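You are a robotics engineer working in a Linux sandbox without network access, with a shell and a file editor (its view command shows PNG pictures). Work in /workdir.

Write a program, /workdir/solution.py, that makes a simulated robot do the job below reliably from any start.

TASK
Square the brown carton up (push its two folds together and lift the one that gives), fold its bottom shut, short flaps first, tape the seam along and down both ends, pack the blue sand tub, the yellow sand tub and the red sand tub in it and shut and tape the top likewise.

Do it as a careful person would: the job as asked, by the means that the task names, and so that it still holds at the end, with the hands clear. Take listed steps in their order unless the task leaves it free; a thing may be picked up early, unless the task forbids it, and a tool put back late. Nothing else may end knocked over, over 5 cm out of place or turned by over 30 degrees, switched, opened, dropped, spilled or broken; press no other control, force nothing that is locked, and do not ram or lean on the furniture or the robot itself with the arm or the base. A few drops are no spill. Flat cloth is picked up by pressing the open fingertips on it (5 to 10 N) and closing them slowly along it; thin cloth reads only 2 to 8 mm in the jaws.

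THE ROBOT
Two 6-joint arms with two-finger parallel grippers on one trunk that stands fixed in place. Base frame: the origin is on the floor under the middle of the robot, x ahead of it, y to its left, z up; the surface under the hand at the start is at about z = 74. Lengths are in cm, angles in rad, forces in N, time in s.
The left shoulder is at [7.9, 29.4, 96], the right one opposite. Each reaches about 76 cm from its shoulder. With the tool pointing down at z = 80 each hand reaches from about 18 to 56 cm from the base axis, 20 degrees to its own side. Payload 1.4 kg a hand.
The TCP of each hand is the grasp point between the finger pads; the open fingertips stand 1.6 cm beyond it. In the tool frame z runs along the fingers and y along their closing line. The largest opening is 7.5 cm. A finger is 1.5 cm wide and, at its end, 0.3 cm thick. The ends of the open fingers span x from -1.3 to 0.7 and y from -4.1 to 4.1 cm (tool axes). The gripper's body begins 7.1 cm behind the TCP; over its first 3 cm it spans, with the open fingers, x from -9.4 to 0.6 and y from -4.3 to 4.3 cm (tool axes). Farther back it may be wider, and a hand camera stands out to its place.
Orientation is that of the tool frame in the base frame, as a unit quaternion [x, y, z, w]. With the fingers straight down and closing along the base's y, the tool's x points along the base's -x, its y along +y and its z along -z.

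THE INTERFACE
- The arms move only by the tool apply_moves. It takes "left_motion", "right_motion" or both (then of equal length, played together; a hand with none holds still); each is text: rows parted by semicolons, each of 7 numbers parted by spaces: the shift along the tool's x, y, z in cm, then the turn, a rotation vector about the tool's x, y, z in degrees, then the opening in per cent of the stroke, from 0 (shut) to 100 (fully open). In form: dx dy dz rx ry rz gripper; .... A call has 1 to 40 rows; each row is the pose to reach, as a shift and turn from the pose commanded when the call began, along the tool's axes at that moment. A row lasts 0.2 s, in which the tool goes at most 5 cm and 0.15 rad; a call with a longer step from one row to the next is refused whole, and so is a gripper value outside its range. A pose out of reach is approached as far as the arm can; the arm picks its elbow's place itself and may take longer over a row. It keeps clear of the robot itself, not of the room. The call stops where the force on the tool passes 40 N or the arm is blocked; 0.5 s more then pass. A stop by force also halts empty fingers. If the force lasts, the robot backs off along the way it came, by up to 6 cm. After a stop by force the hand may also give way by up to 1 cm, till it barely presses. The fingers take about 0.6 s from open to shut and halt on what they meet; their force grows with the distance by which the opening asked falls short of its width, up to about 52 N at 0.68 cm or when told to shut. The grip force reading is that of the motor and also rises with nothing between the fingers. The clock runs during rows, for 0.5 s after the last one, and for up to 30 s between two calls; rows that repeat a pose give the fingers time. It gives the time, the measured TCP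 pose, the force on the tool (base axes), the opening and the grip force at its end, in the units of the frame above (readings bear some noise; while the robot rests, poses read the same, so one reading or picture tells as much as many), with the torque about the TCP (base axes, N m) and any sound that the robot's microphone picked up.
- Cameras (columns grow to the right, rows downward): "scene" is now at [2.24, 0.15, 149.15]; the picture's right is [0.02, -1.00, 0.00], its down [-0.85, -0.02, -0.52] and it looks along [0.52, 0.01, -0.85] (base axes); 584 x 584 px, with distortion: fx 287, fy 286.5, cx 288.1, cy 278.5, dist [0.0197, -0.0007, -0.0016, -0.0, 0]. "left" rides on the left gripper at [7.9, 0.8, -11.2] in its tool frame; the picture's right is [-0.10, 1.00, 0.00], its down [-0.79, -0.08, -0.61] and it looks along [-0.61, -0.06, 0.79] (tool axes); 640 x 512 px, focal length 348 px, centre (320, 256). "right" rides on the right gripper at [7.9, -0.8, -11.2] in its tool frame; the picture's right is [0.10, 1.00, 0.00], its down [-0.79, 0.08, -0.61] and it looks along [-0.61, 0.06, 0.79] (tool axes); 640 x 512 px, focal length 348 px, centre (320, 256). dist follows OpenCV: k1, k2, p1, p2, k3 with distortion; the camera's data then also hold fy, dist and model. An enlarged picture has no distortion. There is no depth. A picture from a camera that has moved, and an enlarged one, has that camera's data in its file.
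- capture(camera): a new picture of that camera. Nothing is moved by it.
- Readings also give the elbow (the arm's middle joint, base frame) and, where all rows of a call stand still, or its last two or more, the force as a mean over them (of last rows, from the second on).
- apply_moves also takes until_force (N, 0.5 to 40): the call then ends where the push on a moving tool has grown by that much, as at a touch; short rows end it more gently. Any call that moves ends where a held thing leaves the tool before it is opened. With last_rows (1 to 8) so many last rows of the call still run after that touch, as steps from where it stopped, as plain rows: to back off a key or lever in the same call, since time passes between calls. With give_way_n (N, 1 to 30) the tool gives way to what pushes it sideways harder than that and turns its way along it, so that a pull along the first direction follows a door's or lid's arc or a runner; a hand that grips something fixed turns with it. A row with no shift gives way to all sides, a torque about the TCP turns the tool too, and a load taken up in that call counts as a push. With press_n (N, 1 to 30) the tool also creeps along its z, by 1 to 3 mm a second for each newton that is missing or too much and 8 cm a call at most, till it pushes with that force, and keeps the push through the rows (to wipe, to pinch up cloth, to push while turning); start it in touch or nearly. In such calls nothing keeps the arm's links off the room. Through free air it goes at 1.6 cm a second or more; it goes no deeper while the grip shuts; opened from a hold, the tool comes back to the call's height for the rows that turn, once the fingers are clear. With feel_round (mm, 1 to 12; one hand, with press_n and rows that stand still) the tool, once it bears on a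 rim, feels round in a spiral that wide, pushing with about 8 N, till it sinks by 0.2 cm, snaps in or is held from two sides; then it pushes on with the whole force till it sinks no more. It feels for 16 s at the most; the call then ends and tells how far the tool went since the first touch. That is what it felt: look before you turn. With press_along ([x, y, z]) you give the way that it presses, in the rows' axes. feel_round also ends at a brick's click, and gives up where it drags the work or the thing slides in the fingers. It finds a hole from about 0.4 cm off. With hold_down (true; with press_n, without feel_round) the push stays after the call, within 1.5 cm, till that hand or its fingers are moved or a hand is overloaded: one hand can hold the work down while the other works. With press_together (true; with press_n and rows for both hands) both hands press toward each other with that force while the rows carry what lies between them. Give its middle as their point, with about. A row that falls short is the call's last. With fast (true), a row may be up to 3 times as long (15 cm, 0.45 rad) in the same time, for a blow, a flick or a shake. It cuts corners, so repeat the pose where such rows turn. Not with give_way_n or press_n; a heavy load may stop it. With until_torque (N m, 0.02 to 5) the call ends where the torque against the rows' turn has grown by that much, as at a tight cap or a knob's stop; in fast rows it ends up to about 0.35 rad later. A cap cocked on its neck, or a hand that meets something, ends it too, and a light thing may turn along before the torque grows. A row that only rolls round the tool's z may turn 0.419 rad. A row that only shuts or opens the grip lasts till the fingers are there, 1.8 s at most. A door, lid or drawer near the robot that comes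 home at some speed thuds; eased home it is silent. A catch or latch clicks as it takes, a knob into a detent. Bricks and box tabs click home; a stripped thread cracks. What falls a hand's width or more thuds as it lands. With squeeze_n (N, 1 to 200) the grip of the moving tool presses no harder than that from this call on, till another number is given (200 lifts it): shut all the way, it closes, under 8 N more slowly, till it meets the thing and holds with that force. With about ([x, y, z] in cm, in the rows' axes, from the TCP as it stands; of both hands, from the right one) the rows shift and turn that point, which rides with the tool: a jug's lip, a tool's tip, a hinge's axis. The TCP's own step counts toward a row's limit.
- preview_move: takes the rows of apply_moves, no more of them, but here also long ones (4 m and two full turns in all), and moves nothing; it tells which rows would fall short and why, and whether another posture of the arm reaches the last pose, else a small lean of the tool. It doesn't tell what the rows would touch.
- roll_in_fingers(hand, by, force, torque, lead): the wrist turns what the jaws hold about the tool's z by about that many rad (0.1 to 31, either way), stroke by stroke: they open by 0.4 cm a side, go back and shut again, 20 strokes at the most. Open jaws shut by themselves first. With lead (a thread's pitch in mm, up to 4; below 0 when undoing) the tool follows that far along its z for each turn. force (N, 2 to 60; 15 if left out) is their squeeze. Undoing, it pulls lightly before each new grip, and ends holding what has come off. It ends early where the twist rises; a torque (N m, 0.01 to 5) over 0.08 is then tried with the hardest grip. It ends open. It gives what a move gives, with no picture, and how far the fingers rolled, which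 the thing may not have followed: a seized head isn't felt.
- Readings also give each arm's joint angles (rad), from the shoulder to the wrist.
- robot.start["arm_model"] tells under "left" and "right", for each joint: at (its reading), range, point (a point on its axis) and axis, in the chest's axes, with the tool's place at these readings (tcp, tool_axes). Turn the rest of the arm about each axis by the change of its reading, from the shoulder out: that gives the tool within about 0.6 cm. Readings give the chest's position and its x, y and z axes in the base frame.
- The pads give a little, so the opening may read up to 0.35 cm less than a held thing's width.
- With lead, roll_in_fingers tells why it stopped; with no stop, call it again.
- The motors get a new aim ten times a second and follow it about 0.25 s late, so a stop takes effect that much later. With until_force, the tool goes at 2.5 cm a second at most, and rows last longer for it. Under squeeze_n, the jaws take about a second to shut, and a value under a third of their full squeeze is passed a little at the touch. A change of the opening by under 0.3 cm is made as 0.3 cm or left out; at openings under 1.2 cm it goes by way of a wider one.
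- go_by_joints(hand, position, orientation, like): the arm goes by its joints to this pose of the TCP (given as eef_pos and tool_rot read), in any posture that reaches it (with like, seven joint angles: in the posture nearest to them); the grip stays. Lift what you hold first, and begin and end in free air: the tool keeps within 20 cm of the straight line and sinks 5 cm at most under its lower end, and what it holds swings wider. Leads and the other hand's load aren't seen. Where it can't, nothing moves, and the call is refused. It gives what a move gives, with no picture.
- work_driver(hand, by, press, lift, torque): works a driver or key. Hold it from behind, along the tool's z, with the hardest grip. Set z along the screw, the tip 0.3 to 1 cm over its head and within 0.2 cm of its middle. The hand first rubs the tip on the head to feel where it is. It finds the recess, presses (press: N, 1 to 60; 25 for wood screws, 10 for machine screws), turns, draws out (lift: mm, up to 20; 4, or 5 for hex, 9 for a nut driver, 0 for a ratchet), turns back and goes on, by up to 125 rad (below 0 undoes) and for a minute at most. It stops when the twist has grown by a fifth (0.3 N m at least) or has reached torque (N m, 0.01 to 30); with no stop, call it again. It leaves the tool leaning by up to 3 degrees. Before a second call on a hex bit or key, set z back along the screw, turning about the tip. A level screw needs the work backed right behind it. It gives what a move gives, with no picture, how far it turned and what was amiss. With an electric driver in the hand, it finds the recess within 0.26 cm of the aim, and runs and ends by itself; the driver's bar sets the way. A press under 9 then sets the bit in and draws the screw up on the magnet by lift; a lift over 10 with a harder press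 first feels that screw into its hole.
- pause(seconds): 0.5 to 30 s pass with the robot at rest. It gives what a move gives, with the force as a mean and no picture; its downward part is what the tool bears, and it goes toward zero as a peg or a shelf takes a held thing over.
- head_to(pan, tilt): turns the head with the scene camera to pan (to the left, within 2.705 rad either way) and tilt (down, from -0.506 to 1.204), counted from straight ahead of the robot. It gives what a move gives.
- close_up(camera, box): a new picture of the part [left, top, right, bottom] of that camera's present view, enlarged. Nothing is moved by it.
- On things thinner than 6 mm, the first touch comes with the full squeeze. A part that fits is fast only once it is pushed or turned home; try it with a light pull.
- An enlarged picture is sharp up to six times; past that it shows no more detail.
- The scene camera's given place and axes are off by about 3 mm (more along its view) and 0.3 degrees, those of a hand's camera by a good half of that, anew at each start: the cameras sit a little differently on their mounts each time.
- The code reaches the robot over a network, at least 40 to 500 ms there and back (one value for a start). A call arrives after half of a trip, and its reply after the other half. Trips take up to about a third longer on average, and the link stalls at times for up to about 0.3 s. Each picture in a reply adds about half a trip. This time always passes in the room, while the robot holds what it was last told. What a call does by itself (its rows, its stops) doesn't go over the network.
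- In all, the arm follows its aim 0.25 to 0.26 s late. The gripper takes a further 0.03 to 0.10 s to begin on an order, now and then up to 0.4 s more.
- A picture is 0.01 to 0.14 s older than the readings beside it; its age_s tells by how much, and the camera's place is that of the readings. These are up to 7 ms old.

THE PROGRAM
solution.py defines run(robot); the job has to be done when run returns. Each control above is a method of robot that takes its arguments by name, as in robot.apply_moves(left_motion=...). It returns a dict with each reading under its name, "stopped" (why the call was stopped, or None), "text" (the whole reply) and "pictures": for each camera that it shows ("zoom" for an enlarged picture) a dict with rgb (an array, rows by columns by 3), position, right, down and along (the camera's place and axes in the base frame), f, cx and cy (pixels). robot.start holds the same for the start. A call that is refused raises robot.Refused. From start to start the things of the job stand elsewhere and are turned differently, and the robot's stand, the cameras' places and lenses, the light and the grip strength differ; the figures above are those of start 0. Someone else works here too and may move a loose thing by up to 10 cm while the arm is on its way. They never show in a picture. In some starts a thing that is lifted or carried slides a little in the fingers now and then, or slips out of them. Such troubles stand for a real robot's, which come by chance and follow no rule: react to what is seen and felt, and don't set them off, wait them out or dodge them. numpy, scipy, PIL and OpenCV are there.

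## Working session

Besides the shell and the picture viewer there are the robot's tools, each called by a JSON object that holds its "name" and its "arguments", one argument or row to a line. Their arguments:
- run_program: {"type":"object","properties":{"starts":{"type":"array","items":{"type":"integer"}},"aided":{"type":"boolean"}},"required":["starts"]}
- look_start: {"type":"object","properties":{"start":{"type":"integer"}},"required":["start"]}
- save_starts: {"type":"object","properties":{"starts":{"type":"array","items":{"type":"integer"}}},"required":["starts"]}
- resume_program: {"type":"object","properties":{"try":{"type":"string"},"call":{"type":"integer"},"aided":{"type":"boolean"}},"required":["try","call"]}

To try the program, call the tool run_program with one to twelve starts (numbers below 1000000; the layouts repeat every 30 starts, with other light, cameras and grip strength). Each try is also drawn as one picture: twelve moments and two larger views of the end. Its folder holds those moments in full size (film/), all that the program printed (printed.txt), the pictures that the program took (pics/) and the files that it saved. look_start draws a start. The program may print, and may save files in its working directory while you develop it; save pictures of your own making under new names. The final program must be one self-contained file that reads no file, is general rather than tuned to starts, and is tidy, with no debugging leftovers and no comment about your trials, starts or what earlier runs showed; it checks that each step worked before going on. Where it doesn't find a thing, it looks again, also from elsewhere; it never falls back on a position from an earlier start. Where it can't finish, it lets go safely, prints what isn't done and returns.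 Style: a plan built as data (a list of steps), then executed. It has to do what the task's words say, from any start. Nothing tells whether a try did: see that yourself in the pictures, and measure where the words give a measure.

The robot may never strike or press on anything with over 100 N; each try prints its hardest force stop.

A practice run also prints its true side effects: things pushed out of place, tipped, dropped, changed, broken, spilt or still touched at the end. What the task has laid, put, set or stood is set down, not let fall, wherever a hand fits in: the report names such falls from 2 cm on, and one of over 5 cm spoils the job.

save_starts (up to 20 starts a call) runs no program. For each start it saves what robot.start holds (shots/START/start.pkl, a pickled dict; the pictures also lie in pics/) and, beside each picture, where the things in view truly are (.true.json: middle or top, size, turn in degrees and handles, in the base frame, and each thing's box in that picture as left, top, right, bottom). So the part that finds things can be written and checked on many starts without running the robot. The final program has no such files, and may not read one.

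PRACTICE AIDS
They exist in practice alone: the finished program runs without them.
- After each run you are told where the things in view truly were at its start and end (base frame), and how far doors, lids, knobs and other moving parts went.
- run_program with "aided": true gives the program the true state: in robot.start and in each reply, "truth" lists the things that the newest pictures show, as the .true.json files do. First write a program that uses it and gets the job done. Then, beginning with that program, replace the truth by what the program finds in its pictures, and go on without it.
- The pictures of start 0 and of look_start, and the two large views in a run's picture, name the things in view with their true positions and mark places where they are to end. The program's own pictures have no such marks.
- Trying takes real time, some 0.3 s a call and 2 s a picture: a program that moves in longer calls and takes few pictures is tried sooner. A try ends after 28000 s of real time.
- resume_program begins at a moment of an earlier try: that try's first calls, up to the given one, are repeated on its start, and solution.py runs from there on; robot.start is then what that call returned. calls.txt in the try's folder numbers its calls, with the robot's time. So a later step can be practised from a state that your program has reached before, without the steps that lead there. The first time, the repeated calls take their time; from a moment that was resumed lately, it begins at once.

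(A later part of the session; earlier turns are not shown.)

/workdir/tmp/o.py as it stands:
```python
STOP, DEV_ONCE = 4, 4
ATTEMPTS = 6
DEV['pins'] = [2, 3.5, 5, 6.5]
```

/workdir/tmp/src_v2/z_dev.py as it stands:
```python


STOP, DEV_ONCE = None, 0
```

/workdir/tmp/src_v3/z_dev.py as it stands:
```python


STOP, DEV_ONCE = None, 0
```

```bash
cd /workdir && cat src/c_work.py; cat dev/mk.sh; grep -n "class Col" -A14 dev/*.py | head -40
```

```text
# ---------------------------------------------------------------- finding the things

PARKING = dict(left=Way(vec(22, 42, 97), lean(35, 20)), right=Way(vec(20, -50, 97), lean(-45, 10)))
HEAD_POSES = ((-0.35, 0.95), (-0.65, 0.85), (0.0, 0.85))
BOARDS_BEHIND = 41


class Job:
    """What is known of the things, and the places chosen for the work."""

    def __init__(self, robot):
        self.rig = Rig(robot)
        self.table = self.edge = self.right_end = None
        self.stance, self.carton, self.box = FLAT, np.zeros(8), None
        self.gun = self.gun_home = self.gun_rest = self.grasp = None
        self.flat = self.bench = self.taping = None

    @property
    def flaps(self):
        return self.carton[4:]

    def expect(self, stance=None, box=None, flaps=None):
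        """Note how the carton now stands, so that it is looked for there and the arms keep clear of it."""
        self.stance = stance or self.stance
        if box:
            self.carton[:4] = *box.centre[:2], box.yaw, SKEWS[self.stance]
        if flaps is not None:
            self.flaps[:] = flaps
        x, y, yaw, skew = self.carton[:4]
        self.box = Box(vec(x, y, TABLE) if self.stance == FLAT else carton_axes(self.stance, x, y, yaw, skew)[0], yaw)
        corners = np.vstack(carton_shape(self.stance, self.carton)) @ turn(Z, yaw)
        low, high = corners.min(0), corners.max(0)
        self.rig.blocks['carton'] = Block(turn(Z, yaw) @ (low + high) / 2, yaw, (high - low) / 2)


def park(job, *hands):
    """Take the hands out of the scene camera's view of the work."""
    for hand in hands or HANDS:
        arm = job.rig.arms[hand]
        arm.point = TIP
        if norm(arm.goal() - PARKING[hand].p) > 1:
            job.rig.travel(arm, PARKING[hand])


def glance(job, point=None, radius=None):
    """A picture of the scene or of a part of it, its colours, and the pixels that the arms hide."""
    view = job.rig.look() if point is None else job.rig.zoom(point, radius)
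    hidden = silhouette(view, [], [arm.balls(arm.q) + (0, 0, 0, 0.8) for arm in job.rig.arms.values()]) > 0
    return view, Colours(view, job.table), hidden


def search(job, find):
    """Find a thing; where that fails, look again with the head turned elsewhere."""
    try:
        for pose in HEAD_POSES:
            job.rig.face(*pose)
            try:
                return find()
            except Trouble as trouble:
                log('   SEARCH', pose, trouble)  #DEV
                failure = trouble
        raise failure
    finally:
        job.rig.face(*HEAD_POSES[0])


def table_patch(job, view, mask, z, least, bridge=1):
    """The places of the largest patch of a colour on the table. Specks are left out, and gaps bridged, by so many cells."""
    image, places = plan_view(view, mask, z, (job.edge + 0.5, job.edge + BOARDS_BEHIND), (job.right_end + 6, 40))
    pieces = ndimage.binary_opening(ndimage.binary_fill_holes(image > 0.5), iterations=least)
    return places[pieces & largest_patch(ndimage.binary_dilation(pieces, iterations=bridge))]


def see_table(job):
    job.table = table_colour(job.rig.look())
    view, colours, hidden = glance(job)
    image, places = plan_view(view, colours.table & ~hidden, TABLE, (22, 75), (-100, 40), 0.5)
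    top = ndimage.binary_opening(image > 0.5, iterations=2)
    if top.mean() < 0.1:
        raise Trouble('the table is not found')
    job.edge = np.percentile(places[top.argmax(0), 0, 0][top.any(0) & (places[0, :, 1] > -60)], 30) + 1.2
    job.right_end = places[top & (places[..., 0] > job.edge + 15)][:, 1].min()
    job.rig.blocks['table'] = Block(vec(job.edge + 50, 0, TABLE - 10), 0, vec(50, 120, 10))
    job.rig.blocks['boards'] = Block(vec(job.edge + BOARDS_BEHIND + 17, 0, TABLE), 0, vec(20, 120, 60))


def see_tray(job):
    view, colours, hidden = glance(job)
    middle, size, yaw = cv2.minAreaRect(table_patch(job, view, colours.dark & ~hidden, TABLE + 0.8, 3)[:, :2].astype(np.float32))
    if not 15 < min(size) <= max(size) < 24:
        raise Trouble('the tray is not found')
    job.rig.blocks['tray'] = Block(level(middle, TABLE), yaw, vec(size[0] / 2 - 0.3, size[1] / 2 - 0.3, 1.2))
    dev_seen('order tray', middle)  #DEV


def tub_block(lid):
    return Block(lid - TUB_HEIGHT / 2 * Z, 0, vec(2.4, 2.4, TUB_HEIGHT / 2))


def on_tray(job, place, margin=0.0):
    tray = job.rig.blocks['tray']
    return bool((np.abs((place - tray.centre) @ turn(Z, tray.yaw)) < tray.half - margin)[:2].all())


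def find_lid(view, colours, colour, hidden, z, x_range, y_range):
    """The middle of the patch that is most like a tub of this colour and no part of a yellow cloth, or None.

    A tub that has fallen over may show only two bands of its colour, with its label between them.
    """
    radius = np.hypot(*np.mgrid[-16:17, -16:17]) / 4
    cloth = plan_view(view, colours.yellowish, z - 0.4, x_range, y_range)[0]
    for mask, depth, bridge, least in ((colours.lid(colour), 0.4, 0, 0.7), (colours.tub(colour), 1.6, 1.6, 0.65)):
        image, places = plan_view(view, mask & ~hidden, z - depth, x_range, y_range)
        image = cv2.morphologyEx(image, cv2.MORPH_CLOSE, np.uint8(radius <= bridge))
        disc, ring = (cv2.filter2D(m, -1, zone / zone.sum(), borderType=cv2.BORDER_CONSTANT)
                      for m, zone in ((image, radius < 2.4), (np.maximum(image, cloth), (radius > 3.2) & (radius < 4))))
        likeness = disc - ring
        best = places[np.unravel_index(likeness.argmax(), likeness.shape)]
        DEV.setdefault('like', []).append(round(float(likeness.max()), 2))  #DEV
        if likeness.max() > least:
            return level(places[(image > 0.5) & (np.linalg.norm(places - best, axis=2) < 3.6)].mean(0), z)


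def gun_outline(job, view):
    """The pixels that the tape gun covers where it was last seen lying."""
    if 'gun' not in job.rig.blocks:
        return np.zeros(view.rgb.shape[:2], bool)
    return silhouette(view, [], [np.c_[job.gun.at(GUN_BALLS[:, :3]), GUN_BALLS[:, 3] + 0.5]]) > 0


def see_tub(job, colour):
    """The middle of the top of a tub's lid."""
    def find():
        view, colours, _ = glance(job)
        for z in (TABLE + TUB_HEIGHT + TRAY_FLOOR, TABLE + TUB_HEIGHT):
            lid = find_lid(view, colours, colour, gun_outline(job, view), z,
                           (job.edge - 3, job.edge + BOARDS_BEHIND - 3), (job.right_end + 15, 45))
            if lid is None:
                raise Trouble('the %s tub is not found' % colour)
            if on_tray(job, lid):
                break
        return lid

    lid = search(job, find)
    job.rig.blocks[colour] = tub_block(lid)
    dev_seen(colour + ' sand tub', lid)  #DEV
    return lid


def table_top(job, view):
    """The pixels of the table between its edge and the boards behind."""
    outline = product((job.edge + 0.5, job.edge + BOARDS_BEHIND), np.linspace(job.right_end + 10, 40, 20), [TABLE])
    return silhouette(view, [list(outline)]) > 0


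def fit_gun(view, evidence, spot, attitude):
    """The gun in this attitude that best covers the evidence, and the share that does not fit. Its grey plate may hide some."""
    height = resting_gun(spot, 0, attitude).hub[2]
    total = np.maximum(evidence, 0).sum() + 1

    def placed(values):
        return Gun(level(values, height), wrap(values[2]), attitude)

    def plate(values):
        gun = placed(values)
        return [gun.at(PLATE)] if (view.p - gun.hub) @ gun.axes[:, 2] < 0 else []

    def shape(values):
        gun = placed(values)
        return gun_shape(gun.hub, gun.axes) + (head_shape(gun.hub, gun.axes) + plate(values) if attitude != ON_PLATE else [])

    middle = view.on_level(view.pixel(spot), 2 * height - TABLE)
    guesses = [level(middle + 3 * toward(yaw) + (x, y, 0), yaw) for x, y in product((-3, 0, 3), repeat=2) for yaw in range(0, 360, 15)]
    values, misfit = fit_outline(view, evidence, shape, guesses, (0.7, 0.7, 5),
                                 lambda values: evidence_within(view, evidence, plate(values)) / total)
    log('   GUN', attitude, f1(values), 'misfit %.2f' % misfit); dev_overlay('gun%d' % attitude[1], view, evidence, shape(values))  #DEV
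    return placed(values), misfit


def see_gun(job):
    def look(*where):
        view, colours, hidden = glance(job, *where)
        return view, colours, hidden | (silhouette(view, carton_shape(job.stance, job.carton) if job.box else []) > 0)

    def find():
        view, colours, hidden = look()
        spot = table_patch(job, view, (colours.orange | colours.red) & ~hidden, TABLE + 5, 4, 14).mean(0)
        view, colours, hidden = look(spot - 3 * X, 24)
        mask = colours.orange | colours.red
        near = (silhouette(view, [cylinder(spot, 22, 4)]) > 0) & (colours.red | ~mask | table_top(job, view))
        stripes = mask & ~ndimage.binary_opening(mask, iterations=4)
        evidence = evidence_of(mask, hidden | ~near | stripes | colours.brown & ~mask)
        fits = [fit_gun(view, evidence, spot, ON_PLATE)]
        if fits[0][1] > 0.25:
            fits += [fit_gun(view, evidence, spot, attitude) for attitude in (ON_ROLL, ON_ROLLER)]
        gun, misfit = min(fits, key=lambda fit: fit[1])
        if misfit > 0.45:
            raise Trouble('the tape gun is not found')
        return gun

    job.gun = search(job, find)
    job.rig.blocks['gun'] = gun_block(job.gun)
    dev_seen('red tape gun', job.rig.blocks['gun'].centre, job.gun.yaw)  #DEV
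    return job.gun


def carton_evidence(job, view, colours, hidden):
    """Tape, the table's wooden edge and the pictures on the boards are brown too, so they count for little."""
    evidence = evidence_of(colours.brown, hidden | gun_outline(job, view) | colours.red | colours.yellowish | colours.blue)
    evidence[(evidence > 0) & (colours.orange | ~table_top(job, view))] = 0.02
    return evidence


def fit_carton(job, view, evidence, stance, guesses):
    return fit_outline(view, evidence, partial(carton_shape, stance), guesses, (1, 1, 4, 4, 10, 10, 10, 10),
                       lambda v: ((v[3] - SKEWS[stance]) / 200) ** 2 + 1e-4 * np.abs(v[4:] - job.flaps).sum())


def carton_guesses(job, view, evidence, stance):
    spot = np.argwhere(largest_patch(evidence > 0.5, 3)).mean(0)[::-1]
    guesses = [np.r_[job.carton[:3], SKEWS[stance], job.flaps]] if job.box else []
    for yaw in range(45, 180, 15):
        guess = np.r_[0, 0, yaw, SKEWS[stance], job.flaps]
        offset = np.vstack(carton_shape(stance, guess)).mean(0)
        guess[:2] = (view.on_level(spot, offset[2]) - offset)[:2]
        guesses.append(guess)
    return guesses


def see_box(job, stances=(), scan=()):
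    """Find the carton in one of these stances, and measure the flaps named in scan."""
    def find():
        view, colours, hidden = glance(job)
        brown = carton_evidence(job, view, colours, hidden) > 0.5
        view, colours, hidden = glance(job, table_patch(job, view, brown, TABLE + 6 * (job.stance != FLAT), 6).mean(0), 26)
        evidence = carton_evidence(job, view, colours, hidden)
        fits = {stance: fit_carton(job, view, evidence, stance, carton_guesses(job, view, evidence, stance))
                for stance in stances or [job.stance]}
        stance = min(fits, key=lambda stance: fits[stance][1])
        values = np.r_[fits[stance][0][:4], job.flaps]
        if scan:
            values[4:] = flap_angles(view, colours.light, evidence, stance, values, scan)
        dev_carton(view, evidence, stance, values, fits.values())  #DEV
        if fits[stance][1] > 0.22:
            raise Trouble('the carton is not found')
        return stance, values

    job.stance, job.carton = search(job, find)
    job.expect()
    return job.box


def confirm_box(job):
    """With the hands about to touch it, make sure that the carton is still where it was seen."""
    view, colours, hidden = glance(job, job.rig.blocks['carton'].centre, 26)
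    evidence = carton_evidence(job, view, colours, hidden)
    values, misfit = fit_carton(job, view, evidence, job.stance, [job.carton])
    gain = outline_misfit(view, evidence, carton_shape(job.stance, np.r_[job.carton[:4], values[4:]])) - misfit
    log('   CONFIRM', f1(values[:4] - job.carton[:4]), 'misfit %.2f gain %.2f' % (misfit, gain))  #DEV
    if gain > 0.06 and (norm(values[:2] - job.carton[:2]) > 1.3 or abs(values[2] - job.carton[2]) > 7):
        raise Trouble('the carton has been moved')


def free_spot(job, x, y, yaw, length, width):
    """The place nearest to (x, y), to the right of the tray, where an outline of these half sizes is clear of it."""
    outline = [(a, b, 0) for a in np.linspace(-length, length, 13) for b in np.linspace(-width, width, 13)] @ turn(Z, yaw).T
    while job.rig.blocks['tray'].gap(np.c_[outline + (x, y, TABLE), np.zeros(len(outline))]).min() < 1.2:
        y -= 0.25
    return vec(x, y, TABLE)


def survey(job):
    """Find everything, and choose the places to work at."""
    job.rig.blocks['things'] = Block(vec(75, 0, TABLE), 0, vec(47, 120, 8))
    park(job)
    search(job, partial(see_table, job))
    search(job, partial(see_tray, job))
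    job.gun_home = see_gun(job)
    for colour in COLOURS:
        see_tub(job, colour)
    flat = see_box(job)
    del job.rig.blocks['things']
    home = job.gun_home.hub
    y = max(-20.5, home[1] + 27.5)
    x = max(52, job.edge + 17)
    beside_gun = home[1] + np.interp(home[0] - x, (4, 9), (40.5, 35.5))
    job.flat = Box(free_spot(job, x, max(-19, beside_gun, min(flat.centre[1], -14)), 90, 11.4, 12.6), 90)
    x = max(46, job.edge + 10.5)
    yaw = 97 + 1.3 * (x - 46)
    job.bench = Box(free_spot(job, max(x, 51.1 + y / 4), y, yaw, END, SIDE + 1.5), yaw)
    job.taping = Box(free_spot(job, max(48, job.edge + 11), y, TAPING_YAW, END, SIDE), TAPING_YAW)
    hub = vec(max(53, job.edge + 14), job.taping.centre[1] - 24, GUN_HEIGHT)
    job.gun_rest = Gun(hub, heading(hub - job.rig.right.points[0]) + 70)
    log('SPOTS', job.edge, job.right_end, f1(job.flat.centre), f1(job.bench.centre), f1(job.taping.centre))  #DEV


# Poses (x, y, z, azimuth, tilt, roll) in which the scene camera sees a hand's landmarks against the table.
SHOWING = dict(left=[(39, -24, 97, -20, 70, 85), (40, -25, 100, -95, 75, 0), (37, -19, 100, -90, 50, -85), (38, -21, 99, -80, 60, -100),
                     (52, -23, 91, -70, 75, -75), (54, -23, 90, -60, 75, -100), (49, -8, 99, -20, 70, -60), (51, -19, 87, 10, 70, -40)],
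               right=[(48, -12, 91, 95, 60, 0), (43, -11, 96, 75, 75, -5), (44, -11, 90, 30, 70, -75), (44, -11, 97, 75, 75, 75),
                      (55, -14, 89, 85, 70, 105), (52, -21, 89, 75, 20, 65), (38, -13, 99, 15, 15, -15), (37, -31, 95, -45, 60, 55)])
TOUCHING = dict(left=((58, -70), (47, 0)), right=((47, 0), (20, 0)))


def on_flat(job, flat, hand):
    """A place on top of the flat carton, well inside the table's edge, for this hand's fingertips."""
    along, height, nearest = dict(left=(7, 0.87, 35), right=(-14, 1.25, 42))[hand]
    place = flat.centre + along * flat.s + height * Z
    return place + np.clip(max(job.edge + 5, nearest) - place[0], -4, 4) * flat.n


def calibrate(job, hand):
    """The readings are off by centimetres, so show the hand to the scene camera and touch the flat carton with it."""
    rig, arm = job.rig, job.rig.arms[hand]
    shots, touches = [], []
    arm.point, arm.dq, arm.dp = TCP, np.zeros(6), np.zeros(3)
    arm.reckon_aim()
    for x, y, z, *angles in SHOWING[hand]:
        rig.travel(arm, Way(vec(x, y, z), lean(*angles), 100))
        rig.wait(0.5)
        p, R = arm.fk(arm.q)
        view, colours, _ = glance(job, p + R @ vec(2, 0, -5), 15)
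        shots.append((view, colours.light, arm.q))
    fit_arm(arm, shots, touches)
    arm.reckon_aim()
    park(job, hand)
    place = on_flat(job, see_box(job), hand)
    for tilt, roll in TOUCHING[hand]:
        rig.travel(arm, Way(place + 4 * Z, lean(heading(place - arm.points[0]), tilt, roll), 0))
        confirm_box(job)
        rig.feel(arm, place + Z)
        touches.append((arm.q, place[2] - YIELD))
        rig.move(**{hand: [Way(arm.at(), force=NO_PUSH), Way(level(arm.at(), place[2] + 4))]})
    pickle.dump(([(v.__dict__, l, q) for v, l, q in shots], touches, arm.camera), open('cal_%s.pkl' % hand, 'wb'))  #DEV
    if fit_arm(arm, shots, touches) < 6:
        raise Trouble('the %s hand is not seen well enough' % hand)
    arm.reckon_aim()
    park(job, hand)
#!/bin/bash
# usage: [R=018:mark] [N=lines] dev/mk.sh extra files...   (dev build + dry run)
cd /workdir; cat src/a_base.py src/dev.py src/b_things.py src/c_*.py src/d_carton.py src/e_*.py src/f_plan.py src/t_truth.py src/z_dev.py "$@" > solution.py 2>/dev/null
if [ -n "$R" ]; then python3 - "$R" <<'P'
import sys,glob,pickle
t,m=sys.argv[1].split(':')
d=sorted(glob.glob('runs/%s*'%t))[0]
tm,st=pickle.load(open('%s/state_%s.pkl'%(d,m),'rb'))
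calls=[l.split() for l in open(d+'/calls.txt') if l.split() and l.split()[0].isdigit()]
c=[int(l[0]) for l in calls if float(l[1])<=tm+0.051][-1]
open('solution.py','a').write('\nRESUME = %r\nRESUME_AT = %r\n'%(st,m))
print('resume try',d[5:],'call',c)
P
fi
python3 -m py_compile solution.py
./py dev/dry.py 2>&1 | cut -c1-400 | tail -${N:-2}
dev/dry.py:89:class Col:
dev/dry.py-90-    tub=lid=lambda s,c:0
dev/dry.py-91-    def __init__(s,v,t): s.bluish=s.yellowish=s.reddish=s.red=s.blue=s.yellow=s.light=np.zeros((9,9))
dev/dry.py-92-g['View'].sample=lambda s,im,P:np.tile((np.abs(np.arange(41)-20)<6)*1.,(9,1))
dev/dry.py-93-def widths(f,hand,w):
dev/dry.py-94-    def h(job,*a):
dev/dry.py-95-        k=hand or a[0].name; g['DEV']['width']={k:w}
dev/dry.py-96-        try: return f(job,*a)
dev/dry.py-97-        finally: g['DEV']['width']={}
dev/dry.py-98-    return h
dev/dry.py-99-def mark(j,n):
dev/dry.py-100-    print('   margin %.2f'%g['DEV']['margin'],g['DEV']['margin_q'] if g['DEV']['margin']<.12 else ''); print('   BENT',*g['DEV']['bent']) if g['DEV'].get('bent',(0,))[0]>3 else 0; g['DEV'].update(margin=9,bent=(0,)); return n==g['STOP']
dev/dry.py-101-g.update(see_table=see_table,see_tray=see_tray,see_box=see_box,see_gun=see_gun,see_tub=see_tub,confirm_box=lambda job:0,see_roller=see_roller,Colours=Col,fit_arm=lambda *a:9,
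dev/dry.py-102-  find_lid=lambda v,c,m,h,z,x,y:vec(np.mean(x),np.mean(y),z),find_tub=lambda v,m,l:l,angles=lambda:0,mark=mark,glance=lambda *a:(g['DEV']['rig'].scene,Col(0,0),0),
dev/dry.py-103-  pinch_board=widths(g['pinch_board'],None,.2),take_tub=widths(g['take_tub'],None,5),take_gun=widths(g['take_gun'],'right',2.2))
```

```bash
cd /workdir && sed -i 's/confirm_box=lambda job:0,/confirm_box=lambda job:0,confirm_opening=lambda *a:0,/' dev/dry.py && dev/mk.sh tmp/o.py
```

```text
   margin 0.35 
DRY OK arms gap 3.5 time 64 cpu 0.7
```

{"name": "run_program", "arguments": {
  "starts": [197,0,194,5],
  "aided": true
}}

```text
start 197: the program ran to its end; ended at 424 s after 208 calls; force stops 1, the hardest at 40 N; side effects: none; picture: runs/121_start197/film.png
truly, at the start (base frame, cm): blue sand tub middle [49.8, 7.0, 76.5], turned -88.0 degrees; brown carton inside top [49.9, -22.3, 81.8], turned -105.0 degrees; yellow sand tub middle [55.7, -0.9, 76.5], turned -51.0 degrees; red sand tub middle [58.8, 8.5, 76.5], turned -81.0 degrees; brown carton front bottom flap middle [45.7, -21.2, 74.2], turned to 0.0 degrees (shut 90.0, open 0.0); brown carton back bottom flap middle [41.7, -35.6, 75.1], turned to 0.0 degrees (shut 90.0, open 0.0); brown carton left bottom flap middle [47.0, -17.9, 74.8], turned to 0.0 degrees (shut 90.0, open 0.0); brown carton back wall middle [50.3, -38.0, 75.1], turned to 178.0 degrees (shut 90.0, open 0.0); brown carton left wall middle [55.2, -20.1, 74.8], turned to 2.0 degrees (shut 90.0, open 0.0); folded yellow t-shirt middle [56.8, 30.8, 77.1], turned -89.0 degrees; folded yellow t-shirt middle [57.9, 30.1, 75.0], turned -91.0 degrees; brown carton left top flap middle [63.3, -22.3, 74.8], turned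 to 0.0 degrees (shut 90.0, open 0.0); brown carton front top flap middle [62.8, -25.8, 74.2], turned to 0.0 degrees (shut 90.0, open 0.0); brown carton back top flap middle [58.9, -40.3, 75.1], turned to 0.0 degrees (shut 90.0, open 0.0)
truly, at the end (base frame, cm): brown carton middle [58.7, -18.7, 74.2], turned -89.0 degrees; blue sand tub middle [50.0, 8.0, 76.5], turned -90.0 degrees; yellow sand tub middle [56.2, 0.3, 76.5], turned -54.0 degrees; red sand tub middle [59.1, 9.2, 76.5], turned -84.0 degrees; brown carton right bottom flap middle [50.4, -30.7, 81.8], turned to -0.3 degrees (shut 90.0, open 0.0); folded yellow t-shirt middle [56.8, 30.8, 77.1], turned -89.0 degrees; brown carton back bottom flap middle [49.8, -20.0, 89.6], turned to -1.0 degrees (shut 90.0, open 0.0); folded yellow t-shirt middle [57.9, 30.1, 75.0], turned -91.0 degrees
truly, parts that move: brown carton front bottom flap turns from 90 (shut) to 0 (open) degrees: 0 at the start, -1 to 1.1 on the way, -0 at the end; brown carton back bottom flap turns from 90 (shut) to 0 (open) degrees: 0 at the start, -1 to 0.9 on the way, -1 at the end; brown carton left bottom flap turns from 90 (shut) to 0 (open) degrees: 0 at the start, -0.8 to 4 on the way, 1.4 at the end; brown carton back wall turns from 90 (shut) to 0 (open) degrees: 178 at the start, 48 to 178 on the way, 94.5 at the end; brown carton left wall turns from 90 (shut) to 0 (open) degrees: 2 at the start, 2 to 132 on the way, 85.5 at the end; brown carton left top flap turns from 90 (shut) to 0 (open) degrees: 0 at the start, -0.5 to 0 on the way, -0.4 at the end; brown carton front top flap turns from 90 (shut) to 0 (open) degrees: 0 at the start, 0 to 0.8 on the way, 0.7 at the end; brown carton back top flap turns from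 90 (shut) to 0 (open) degrees: 0 at the start, -1 to 0 on the way, -0.9 at the end
Trouble with "slide the flat carton into reach": a move was stopped: stopped in row 2 (right hand): the force on the tool passed its limit at 40 N (the readings are from after the stop); the commanded pose is now the measured one.

start 0: the program ran to its end; ended at 299 s after 138 calls; force stops 0; side effects: none; picture: runs/121_start0/film.png
truly, at the start (base frame, cm): brown carton middle [41.3, -13.9, 74.2], turned -98.0 degrees; blue sand tub middle [46.5, 21.0, 76.5], turned -107.0 degrees; brown carton inside top [36.9, -13.3, 81.8], turned -98.0 degrees; yellow sand tub middle [49.6, 11.7, 76.5], turned -69.0 degrees; red sand tub middle [55.6, 19.5, 76.5], turned -100.0 degrees; brown carton left bottom flap middle [33.4, -9.3, 74.8], turned to 0.0 degrees (shut 90.0, open 0.0); brown carton front bottom flap middle [32.5, -12.7, 74.2], turned to 0.0 degrees (shut 90.0, open 0.0); brown carton left wall middle [41.8, -10.5, 74.8], turned to 2.0 degrees (shut 90.0, open 0.0); order tray middle [50.7, 16.4, 74.6], turned -88.0 degrees; brown carton back bottom flap middle [30.5, -27.6, 75.1], turned to 0.0 degrees (shut 90.0, open 0.0); brown carton left top flap middle [50.2, -11.6, 74.8], turned to 0.0 degrees (shut 90.0, open 0.0); brown carton front top flap middle [50.1, -15.1, 74.2], turned to 0.0 degrees (shut 90.0, open 0.0); brown carton back wall middle [39.3, -28.8, 75.1], turned to 178.0 degrees (shut 90.0, open 0.0); folded yellow t-shirt middle [46.8, 40.8, 77.1], turned -89.0 degrees; folded yellow t-shirt middle [47.9, 40.1, 75.0], turned -91.0 degrees; brown carton back top flap middle [48.1, -30.0, 75.1], turned to 0.0 degrees (shut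 90.0, open 0.0)
truly, at the end (base frame, cm): brown carton middle [52.5, -8.7, 74.2], turned -84.0 degrees; blue sand tub middle [46.5, 21.0, 76.5], turned -107.0 degrees; brown carton inside top [48.0, -9.1, 81.9], turned -84.0 degrees; yellow sand tub middle [49.6, 11.7, 76.5], turned -69.0 degrees; red sand tub middle [55.6, 19.5, 76.5], turned -100.0 degrees; folded yellow t-shirt middle [46.8, 40.8, 77.1], turned -89.0 degrees; folded yellow t-shirt middle [47.9, 40.1, 75.0], turned -91.0 degrees; red tape gun middle [51.3, -51.8, 76.9], turned -8.0 degrees; tea towel middle [47.7, -68.9, 76.1], its own corners [[36.5, -69.5, 74.1], [45.6, -73.7, 74.1], [60.5, -71.2, 74.1], [46.2, -71.6, 79.9]], 20% lying open; brown carton right bottom flap middle [45.2, -21.3, 81.8], turned to 0.0 degrees (shut 90.0, open 0.0)
truly, parts that move: brown carton left bottom flap turns from 90 (shut) to 0 (open) degrees: 0 at the start, 0 to 0.3 on the way, 0.3 at the end; brown carton front bottom flap turns from 90 (shut) to 0 (open) degrees: 0 at the start, -0.1 to 0.1 on the way, -0 at the end; brown carton left wall turns from 90 (shut) to 0 (open) degrees: 2 at the start, 2 to 131.3 on the way, 84.5 at the end; brown carton back bottom flap turns from 90 (shut) to 0 (open) degrees: 0 at the start, 0 to 0 on the way, 0 at the end; brown carton left top flap turns from 90 (shut) to 0 (open) degrees: 0 at the start, 0 to 0 on the way, 0 at the end; brown carton front top flap turns from 90 (shut) to 0 (open) degrees: 0 at the start, 0 to 0.1 on the way, 0.1 at the end; brown carton back wall turns from 90 (shut) to 0 (open) degrees: 178 at the start, 48.7 to 178 on the way, 95.5 at the end; brown carton back top flap turns from 90 (shut) to 0 (open) degrees: 0 at the start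, 0 to 0 on the way, 0 at the end

start 194: the program ran to its end; ended at 385 s after 186 calls; force stops 0; side effects: none; picture: runs/121_start194/film.png
truly, at the start (base frame, cm): blue sand tub middle [49.5, 3.7, 76.5], turned -109.0 degrees; brown carton inside top [47.0, -26.0, 81.8], turned -90.0 degrees; yellow sand tub middle [52.3, -5.7, 76.5], turned -71.0 degrees; red sand tub middle [58.5, 2.0, 76.5], turned -102.0 degrees; brown carton left bottom flap middle [43.0, -22.5, 74.8], turned to 0.0 degrees (shut 90.0, open 0.0); brown carton front bottom flap middle [42.6, -26.0, 74.2], turned to 0.0 degrees (shut 90.0, open 0.0); brown carton back bottom flap middle [42.6, -41.0, 75.1], turned to 0.0 degrees (shut 90.0, open 0.0); brown carton left wall middle [51.5, -22.5, 74.8], turned to 2.0 degrees (shut 90.0, open 0.0); folded yellow t-shirt middle [51.8, 25.8, 77.1], turned -89.0 degrees; folded yellow t-shirt middle [52.9, 25.1, 75.0], turned -91.0 degrees; brown carton back wall middle [51.5, -41.0, 75.1], turned to 178.0 degrees (shut 90.0, open 0.0); brown carton left top flap middle [60.0, -22.5, 74.8], turned to 0.0 degrees (shut 90.0, open 0.0); brown carton front top flap middle [60.4, -26.0, 74.2], turned to 0.0 degrees (shut 90.0, open 0.0); order tray middle [53.5, -1.0, 74.6], turned -90.0 degrees; brown carton back top flap middle [60.4, -41.0, 75.1], turned to 0.0 degrees (shut 90.0, open 0.0); white dish middle [72.5, 28.0, 75.1], turned -90.0 degrees
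truly, at the end (base frame, cm): brown carton middle [52.6, -21.3, 74.2], turned -89.0 degrees; blue sand tub middle [49.4, 5.0, 76.5], turned -108.0 degrees; yellow sand tub middle [52.6, -3.3, 76.5], turned -75.0 degrees; red sand tub middle [58.4, 3.4, 76.5], turned -101.0 degrees; brown carton right bottom flap middle [44.3, -32.9, 81.8], turned to 0.1 degrees (shut 90.0, open 0.0); brown carton back bottom flap middle [43.7, -21.9, 89.5], turned to 0.3 degrees (shut 90.0, open 0.0); folded yellow t-shirt middle [51.8, 25.8, 77.1], turned -89.0 degrees; brown carton right wall middle [52.8, -32.7, 81.9], turned to 88.6 degrees (shut 90.0, open 0.0); folded yellow t-shirt middle [52.9, 25.1, 75.0], turned -91.0 degrees; brown carton back wall middle [52.6, -21.7, 89.5], turned to 91.4 degrees (shut 90.0, open 0.0); brown carton front bottom flap middle [43.7, -21.5, 74.2], turned to -0.0 degrees (shut 90.0, open 0.0)
truly, parts that move: brown carton left bottom flap turns from 90 (shut) to 0 (open) degrees: 0 at the start, -0.5 to 0.3 on the way, 0.1 at the end; brown carton front bottom flap turns from 90 (shut) to 0 (open) degrees: 0 at the start, -0.8 to 0.9 on the way, -0 at the end; brown carton back bottom flap turns from 90 (shut) to 0 (open) degrees: 0 at the start, -0.1 to 1.1 on the way, 0.3 at the end; brown carton left wall turns from 90 (shut) to 0 (open) degrees: 2 at the start, 2 to 134.1 on the way, 88.6 at the end; brown carton back wall turns from 90 (shut) to 0 (open) degrees: 178 at the start, 45.9 to 178 on the way, 91.4 at the end; brown carton left top flap turns from 90 (shut) to 0 (open) degrees: 0 at the start, -0.4 to 0.4 on the way, 0.4 at the end; brown carton front top flap turns from 90 (shut) to 0 (open) degrees: 0 at the start,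 0 to 0.8 on the way, 0.6 at the end; brown carton back top flap turns from 90 (shut) to 0 (open) degrees: 0 at the start, 0 to 0.3 on the way, 0.3 at the end

start 5: the program ran to its end; ended at 296 s after 139 calls; force stops 0; side effects: none; picture: runs/121_start5/film.png
truly, at the start (base frame, cm): brown carton middle [42.8, -6.4, 74.2], turned -90.0 degrees; blue sand tub middle [47.8, 23.9, 76.5], turned -122.0 degrees; brown carton inside top [38.3, -6.4, 81.8], turned -90.0 degrees; yellow sand tub middle [48.4, 14.1, 76.5], turned -85.0 degrees; red sand tub middle [56.2, 20.2, 76.5], turned -116.0 degrees; brown carton left bottom flap middle [34.3, -2.9, 74.8], turned to 0.0 degrees (shut 90.0, open 0.0); brown carton front bottom flap middle [33.9, -6.4, 74.2], turned to 0.0 degrees (shut 90.0, open 0.0); brown carton back bottom flap middle [34.0, -21.4, 75.1], turned to 0.0 degrees (shut 90.0, open 0.0); brown carton left wall middle [42.8, -2.9, 74.8], turned to 2.0 degrees (shut 90.0, open 0.0); brown carton back wall middle [42.9, -21.4, 75.1], turned to 178.0 degrees (shut 90.0, open 0.0); brown carton left top flap middle [51.3, -2.8, 74.8], turned to 0.0 degrees (shut 90.0, open 0.0); brown carton front top flap middle [51.7, -6.3, 74.2], turned to 0.0 degrees (shut 90.0, open 0.0); order tray middle [50.6, 18.4, 74.6], turned -104.0 degrees; brown carton back top flap middle [51.7, -21.3, 75.1], turned to 0.0 degrees (shut 90.0, open 0.0); folded yellow t-shirt middle [46.8, 45.8, 77.1], turned -89.0 degrees; folded yellow t-shirt middle [47.9, 45.1, 75.0], turned -91.0 degrees
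truly, at the end (base frame, cm): brown carton middle [53.2, -4.6, 74.2], turned -88.0 degrees; blue sand tub middle [47.7, 24.3, 76.5], turned -121.0 degrees; yellow sand tub middle [48.4, 14.5, 76.5], turned -84.0 degrees; red sand tub middle [56.1, 20.7, 76.5], turned -114.0 degrees; folded yellow t-shirt middle [46.8, 45.8, 77.1], turned -89.0 degrees; folded yellow t-shirt middle [47.9, 45.1, 75.0], turned -91.0 degrees; tea towel middle [47.7, -63.9, 76.1], its own corners [[36.5, -64.5, 74.1], [45.6, -68.7, 74.1], [60.5, -66.2, 74.1], [46.2, -66.6, 79.9]], 20% lying open; order tray middle [50.6, 18.9, 74.6], turned -102.0 degrees; brown carton left bottom flap middle [44.2, 6.3, 81.9], turned to 0.1 degrees (shut 90.0, open 0.0)
truly, parts that move: brown carton left bottom flap turns from 90 (shut) to 0 (open) degrees: 0 at the start, 0 to 0.3 on the way, 0.1 at the end; brown carton front bottom flap turns from 90 (shut) to 0 (open) degrees: 0 at the start, -0.1 to 2.4 on the way, -0 at the end; brown carton back bottom flap turns from 90 (shut) to 0 (open) degrees: 0 at the start, 0 to 0 on the way, 0 at the end; brown carton left wall turns from 90 (shut) to 0 (open) degrees: 2 at the start, 2 to 135 on the way, 90.1 at the end; brown carton back wall turns from 90 (shut) to 0 (open) degrees: 178 at the start, 45 to 178 on the way, 89.9 at the end; brown carton left top flap turns from 90 (shut) to 0 (open) degrees: 0 at the start, 0 to 0.1 on the way, 0.1 at the end; brown carton front top flap turns from 90 (shut) to 0 (open) degrees: 0 at the start, 0 to 0 on the way, 0 at the end; brown carton back top flap turns from 90 (shut) to 0 (open) degrees: 0 at the start, 0 to 0 on the way, 0 at the end
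```

```bash
cd /workdir && for s in 197 0 194 5; do echo "#### $s"; grep -E "^==|ELBOW|PIN|OPENING|FAILED|TROUBLE|Trouble|ANG|angles|RECOVER" runs/121_start$s/log.txt | cut -c1-220; done; ls runs/121_start197
```

```text
#### 197
== 0 find the things
   ANG Bbf=0 Btf=0 Bw=178 fbf=0 ftf=0 lbf=0 ltf=0 lw=2 rbf=-0 [54.2, -23.5, 74.2] -105.0 0
== 1 calibrate the left arm
   ANG Bbf=0 Btf=0 Bw=178 fbf=0 ftf=0 lbf=0 ltf=0 lw=2 rbf=-0 [54.2, -23.5, 74.2] -105.0 0
== 2 calibrate the right arm
   ANG Bbf=0 Btf=0 Bw=178 fbf=0 ftf=-0 lbf=0 ltf=0 lw=2 rbf=-0 [54.2, -23.5, 74.2] -105.0 0
== 3 slide the flat carton into reach
   ANG Bbf=0 Btf=0 Bw=178 fbf=0 ftf=-0 lbf=0 ltf=0 lw=2 rbf=0 [54.4, -23.7, 74.2] -107.0 0
   ANG Bbf=0 Btf=0 Bw=178 fbf=0 ftf=-0 lbf=0 ltf=0 lw=2 rbf=0 [57.0, -20.9, 74.2] -89.0 0
== 4 square the carton
   ANG Bbf=0 Btf=0 Bw=178 fbf=0 ftf=-0 lbf=0 ltf=0 lw=2 rbf=0 [57.0, -20.9, 74.2] -89.0 0
   ELBOW 1.01 (4.7 -6.4 -6.0)
   PIN (3.0 -0.7 -0.1) (0.1 -0.3 -0.0)
   ANG Bbf=0 Btf=0 Bw=176 fbf=-0 ftf=0 lbf=0 ltf=0 lw=4 rbf=0 [58.2, -19.9, 74.2] -88.0 0
   OPENING (1.4 1.5 -0.9 6.1) misfit 0.08
   ANG Bbf=1 Btf=0 Bw=164 fbf=-0 ftf=0 lbf=0 ltf=0 lw=16 rbf=-0 [58.0, -18.7, 77.0] -87.0 13
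   ANG Bbf=1 Btf=-1 Bw=177 fbf=1 ftf=1 lbf=-0 ltf=-0 lw=3 rbf=-0 [58.4, -14.7, 74.9] -89.0 3
   ANG Bbf=1 Btf=-1 Bw=177 fbf=1 ftf=1 lbf=-0 ltf=-0 lw=3 rbf=-0 [58.4, -14.7, 74.9] -89.0 3
FAILED 4 square the carton
== 3 slide the flat carton into reach
   ANG Bbf=1 Btf=-1 Bw=177 fbf=1 ftf=1 lbf=-0 ltf=-0 lw=3 rbf=-0 [58.4, -14.7, 74.9] -89.0 3
TROUBLE a move was stopped: stopped in row 2 (right hand): the force on the tool passed its limit at 40 N (the readings are from after the stop); the commanded pose is now the measured one [('slide_flat', 1387), ('follow
   ANG Bbf=0 Btf=-1 Bw=178 fbf=1 ftf=1 lbf=-1 ltf=-0 lw=2 rbf=0 [56.1, -18.8, 74.2] -86.0 0
   ANG Bbf=0 Btf=-1 Bw=178 fbf=1 ftf=1 lbf=-1 ltf=-0 lw=2 rbf=0 [56.1, -18.8, 74.2] -86.0 0
FAILED 3 slide the flat carton into reach
== 3 slide the flat carton into reach
   ANG Bbf=0 Btf=-1 Bw=178 fbf=1 ftf=1 lbf=-1 ltf=-0 lw=2 rbf=0 [56.1, -18.8, 74.2] -86.0 0
   ANG Bbf=0 Btf=-1 Bw=178 fbf=1 ftf=1 lbf=-1 ltf=-0 lw=2 rbf=0 [57.5, -20.8, 74.2] -91.0 0
== 4 square the carton
   ANG Bbf=0 Btf=-1 Bw=178 fbf=1 ftf=1 lbf=-1 ltf=-0 lw=2 rbf=0 [57.5, -20.8, 74.2] -91.0 0
   ELBOW 0.91 (4.9 -5.9 -6.5)
   PIN (3.1 -0.7 -0.1) (-0.2 -0.1 -0.1)
   ANG Bbf=0 Btf=-1 Bw=176 fbf=0 ftf=1 lbf=-0 ltf=-0 lw=4 rbf=0 [58.7, -19.9, 74.2] -91.0 0
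   OPENING (0.8 1.3 -1.6 -1.5) misfit 0.04
   ANG Bbf=1 Btf=-1 Bw=156 fbf=-0 ftf=1 lbf=0 ltf=-0 lw=24 rbf=-0 [58.5, -19.3, 74.5] -91.0 2
   ANG Bbf=-1 Btf=-1 Bw=48 fbf=-1 ftf=1 lbf=4 ltf=-0 lw=132 rbf=-0 [58.7, -18.7, 74.2] -89.0 0
   ANG Bbf=-1 Btf=-1 Bw=94 fbf=-0 ftf=1 lbf=1 ltf=-0 lw=86 rbf=-0 [58.7, -18.7, 74.2] -89.0 0
#### 0
== 0 find the things
   ANG Bbf=0 Btf=0 Bw=178 fbf=0 ftf=0 lbf=0 ltf=0 lw=2 [41.3, -13.9, 74.2] -98.0 0
== 1 calibrate the left arm
   ANG Bbf=0 Btf=0 Bw=178 fbf=0 ftf=0 lbf=0 ltf=0 lw=2 [41.3, -13.9, 74.2] -98.0 0
== 2 calibrate the right arm
   ANG Bbf=0 Btf=0 Bw=178 fbf=0 ftf=-0 lbf=0 ltf=0 lw=2 [41.3, -13.9, 74.2] -98.0 0
== 3 slide the flat carton into reach
   ANG Bbf=0 Btf=0 Bw=178 fbf=0 ftf=-0 lbf=0 ltf=0 lw=2 [41.3, -13.9, 74.2] -98.0 0
   ANG Bbf=0 Btf=0 Bw=178 fbf=0 ftf=0 lbf=0 ltf=0 lw=2 [51.2, -11.2, 74.2] -89.0 0
== 4 square the carton
   ANG Bbf=0 Btf=0 Bw=178 fbf=0 ftf=0 lbf=0 ltf=0 lw=2 [51.2, -11.2, 74.2] -89.0 0
   ELBOW 1.60 (5.7 -4.1 -7.1)
   PIN (3.4 -0.6 -0.0) (-0.2 -0.2 0.1)
   ANG Bbf=0 Btf=0 Bw=176 fbf=-0 ftf=0 lbf=0 ltf=0 lw=4 [52.7, -10.6, 74.2] -88.0 0
   OPENING (1.5 0.6 -0.8 -0.3) misfit 0.02
   ANG Bbf=0 Btf=0 Bw=156 fbf=-0 ftf=0 lbf=0 ltf=0 lw=24 rbf=0 [52.6, -10.3, 74.8] -88.0 3
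   ANG Bbf=0 Btf=0 Bw=49 fbf=-0 ftf=0 lbf=0 ltf=0 lw=131 rbf=0 [52.5, -8.7, 74.2] -84.0 0
   ANG Bbf=0 Btf=0 Bw=96 fbf=-0 ftf=0 lbf=0 ltf=0 lw=84 rbf=0 [52.5, -8.7, 74.2] -84.0 0
#### 194
== 0 find the things
   ANG Bbf=0 Btf=0 Bw=178 fbf=0 ftf=0 lbf=0 ltf=0 lw=2 [51.5, -26.0, 74.2] -90.0 0
== 1 calibrate the left arm
   ANG Bbf=0 Btf=0 Bw=178 fbf=0 ftf=0 lbf=0 ltf=0 lw=2 [51.5, -26.0, 74.2] -90.0 0
== 2 calibrate the right arm
   ANG Bbf=0 Btf=0 Bw=178 fbf=0 ftf=-0 lbf=0 ltf=0 lw=2 [51.5, -26.0, 74.2] -90.0 0
== 3 slide the flat carton into reach
   ANG Bbf=0 Btf=0 Bw=178 fbf=0 ftf=-0 lbf=0 ltf=0 lw=2 [51.7, -26.1, 74.2] -91.0 0
   ANG Bbf=0 Btf=0 Bw=178 fbf=0 ftf=-0 lbf=0 ltf=0 lw=2 [51.9, -23.9, 74.2] -90.0 0
== 4 square the carton
   ANG Bbf=0 Btf=0 Bw=178 fbf=0 ftf=-0 lbf=0 ltf=0 lw=2 [51.9, -23.9, 74.2] -90.0 0
   ELBOW 0.91 (5.3 -5.0 -6.8)
   PIN (3.0 -0.6 0.1) (-0.0 -0.2 0.1)
   ANG Bbf=-0 Btf=0 Bw=177 fbf=-0 ftf=0 lbf=-0 ltf=0 lw=3 [52.6, -22.7, 74.2] -90.0 0
   OPENING (2.4 1.1 -1.9 7.3) misfit 0.09
   ANG Bbf=1 Btf=0 Bw=168 fbf=-0 ftf=0 lbf=-0 ltf=0 lw=12 [52.3, -21.7, 78.6] -86.0 20
   ANG Bbf=1 Btf=0 Bw=178 fbf=1 ftf=1 lbf=-0 ltf=-0 lw=2 [53.4, -19.0, 74.9] -92.0 3
   ANG Bbf=1 Btf=0 Bw=178 fbf=1 ftf=1 lbf=-0 ltf=-0 lw=2 [53.4, -19.0, 74.9] -92.0 3
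FAILED 4 square the carton
== 3 slide the flat carton into reach
   ANG Bbf=1 Btf=0 Bw=178 fbf=1 ftf=1 lbf=-0 ltf=-0 lw=2 [53.4, -19.0, 74.9] -92.0 3
   ANG Bbf=0 Btf=0 Bw=178 fbf=1 ftf=1 lbf=-0 ltf=-0 lw=2 [51.7, -22.6, 74.2] -89.0 0
== 4 square the carton
   ANG Bbf=0 Btf=0 Bw=178 fbf=1 ftf=1 lbf=-0 ltf=-0 lw=2 [51.7, -22.6, 74.2] -89.0 0
   ELBOW 1.01 (5.4 -4.9 -6.8)
   PIN (3.1 -0.5 -0.0) (-0.1 -0.2 -0.1)
   ANG Bbf=0 Btf=0 Bw=176 fbf=-0 ftf=1 lbf=-0 ltf=-0 lw=4 [52.5, -21.5, 74.2] -89.0 0
   OPENING (0.6 1.0 -0.4 -1.2) misfit 0.03
   ANG Bbf=0 Btf=0 Bw=156 fbf=-0 ftf=1 lbf=-0 ltf=-0 lw=24 rbf=0 [52.4, -21.4, 74.3] -89.0 1
   ANG Bbf=0 Btf=0 Bw=46 fbf=-1 ftf=1 lbf=0 ltf=0 lw=134 rbf=0 [52.6, -21.3, 74.3] -89.0 0
   ANG Bbf=0 Btf=0 Bw=91 fbf=-0 ftf=1 lbf=0 ltf=0 lw=89 rbf=0 rw=89 [52.6, -21.3, 74.2] -89.0 0
#### 5
== 0 find the things
   ANG Bbf=0 Btf=0 Bw=178 fbf=0 ftf=0 lbf=0 ltf=0 lw=2 [42.8, -6.4, 74.2] -90.0 0
== 1 calibrate the left arm
   ANG Bbf=0 Btf=0 Bw=178 fbf=0 ftf=0 lbf=0 ltf=0 lw=2 [42.8, -6.4, 74.2] -90.0 0
== 2 calibrate the right arm
   ANG Bbf=0 Btf=0 Bw=178 fbf=0 ftf=-0 lbf=0 ltf=0 lw=2 [42.8, -6.4, 74.2] -90.0 0
== 3 slide the flat carton into reach
   ANG Bbf=0 Btf=0 Bw=178 fbf=0 ftf=-0 lbf=0 ltf=0 lw=2 [42.9, -6.4, 74.2] -91.0 0
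   ANG Bbf=0 Btf=0 Bw=178 fbf=0 ftf=0 lbf=0 ltf=0 lw=2 [51.8, -5.5, 74.2] -89.0 0
== 4 square the carton
   ANG Bbf=0 Btf=0 Bw=178 fbf=0 ftf=0 lbf=0 ltf=0 lw=2 [51.8, -5.5, 74.2] -89.0 0
   ELBOW 1.96 (5.7 -4.1 -7.1)
   PIN (3.4 -0.6 0.0) (0.0 -0.1 0.0)
   ANG Bbf=0 Btf=0 Bw=176 fbf=-0 ftf=0 lbf=0 ltf=0 lw=4 [53.2, -5.1, 74.2] -87.0 0
   OPENING (1.4 0.6 0.1 -0.8) misfit 0.02
   ANG Bbf=0 Btf=0 Bw=153 fbf=-0 ftf=0 lbf=0 ltf=0 lw=27 rbf=0 [53.1, -4.7, 74.3] -88.0 1
   ANG Bbf=0 Btf=0 Bw=45 fbf=2 ftf=0 lbf=0 ltf=0 lw=135 rbf=0 [53.1, -4.6, 74.4] -88.0 2
   ANG Bbf=0 Btf=0 Bw=90 fbf=-0 ftf=0 lbf=0 ltf=0 lw=90 rbf=0 [53.2, -4.6, 74.2] -88.0 0
box_0011.jpg
box_0059.jpg
box_0147.jpg
box_0180.jpg
box_0214.jpg
box_0280.jpg
box_0324.jpg
box_0358.jpg
box_0423.jpg
cal_left.pkl
cal_right.pkl
calls.txt
film
film.png
gun0_0011.jpg
log.txt
opening_0252.jpg
opening_0395.jpg
pics
printed.txt
solution.py
state_0.pkl
state_1.pkl
state_2.pkl
state_3.pkl
state_4.pkl
```

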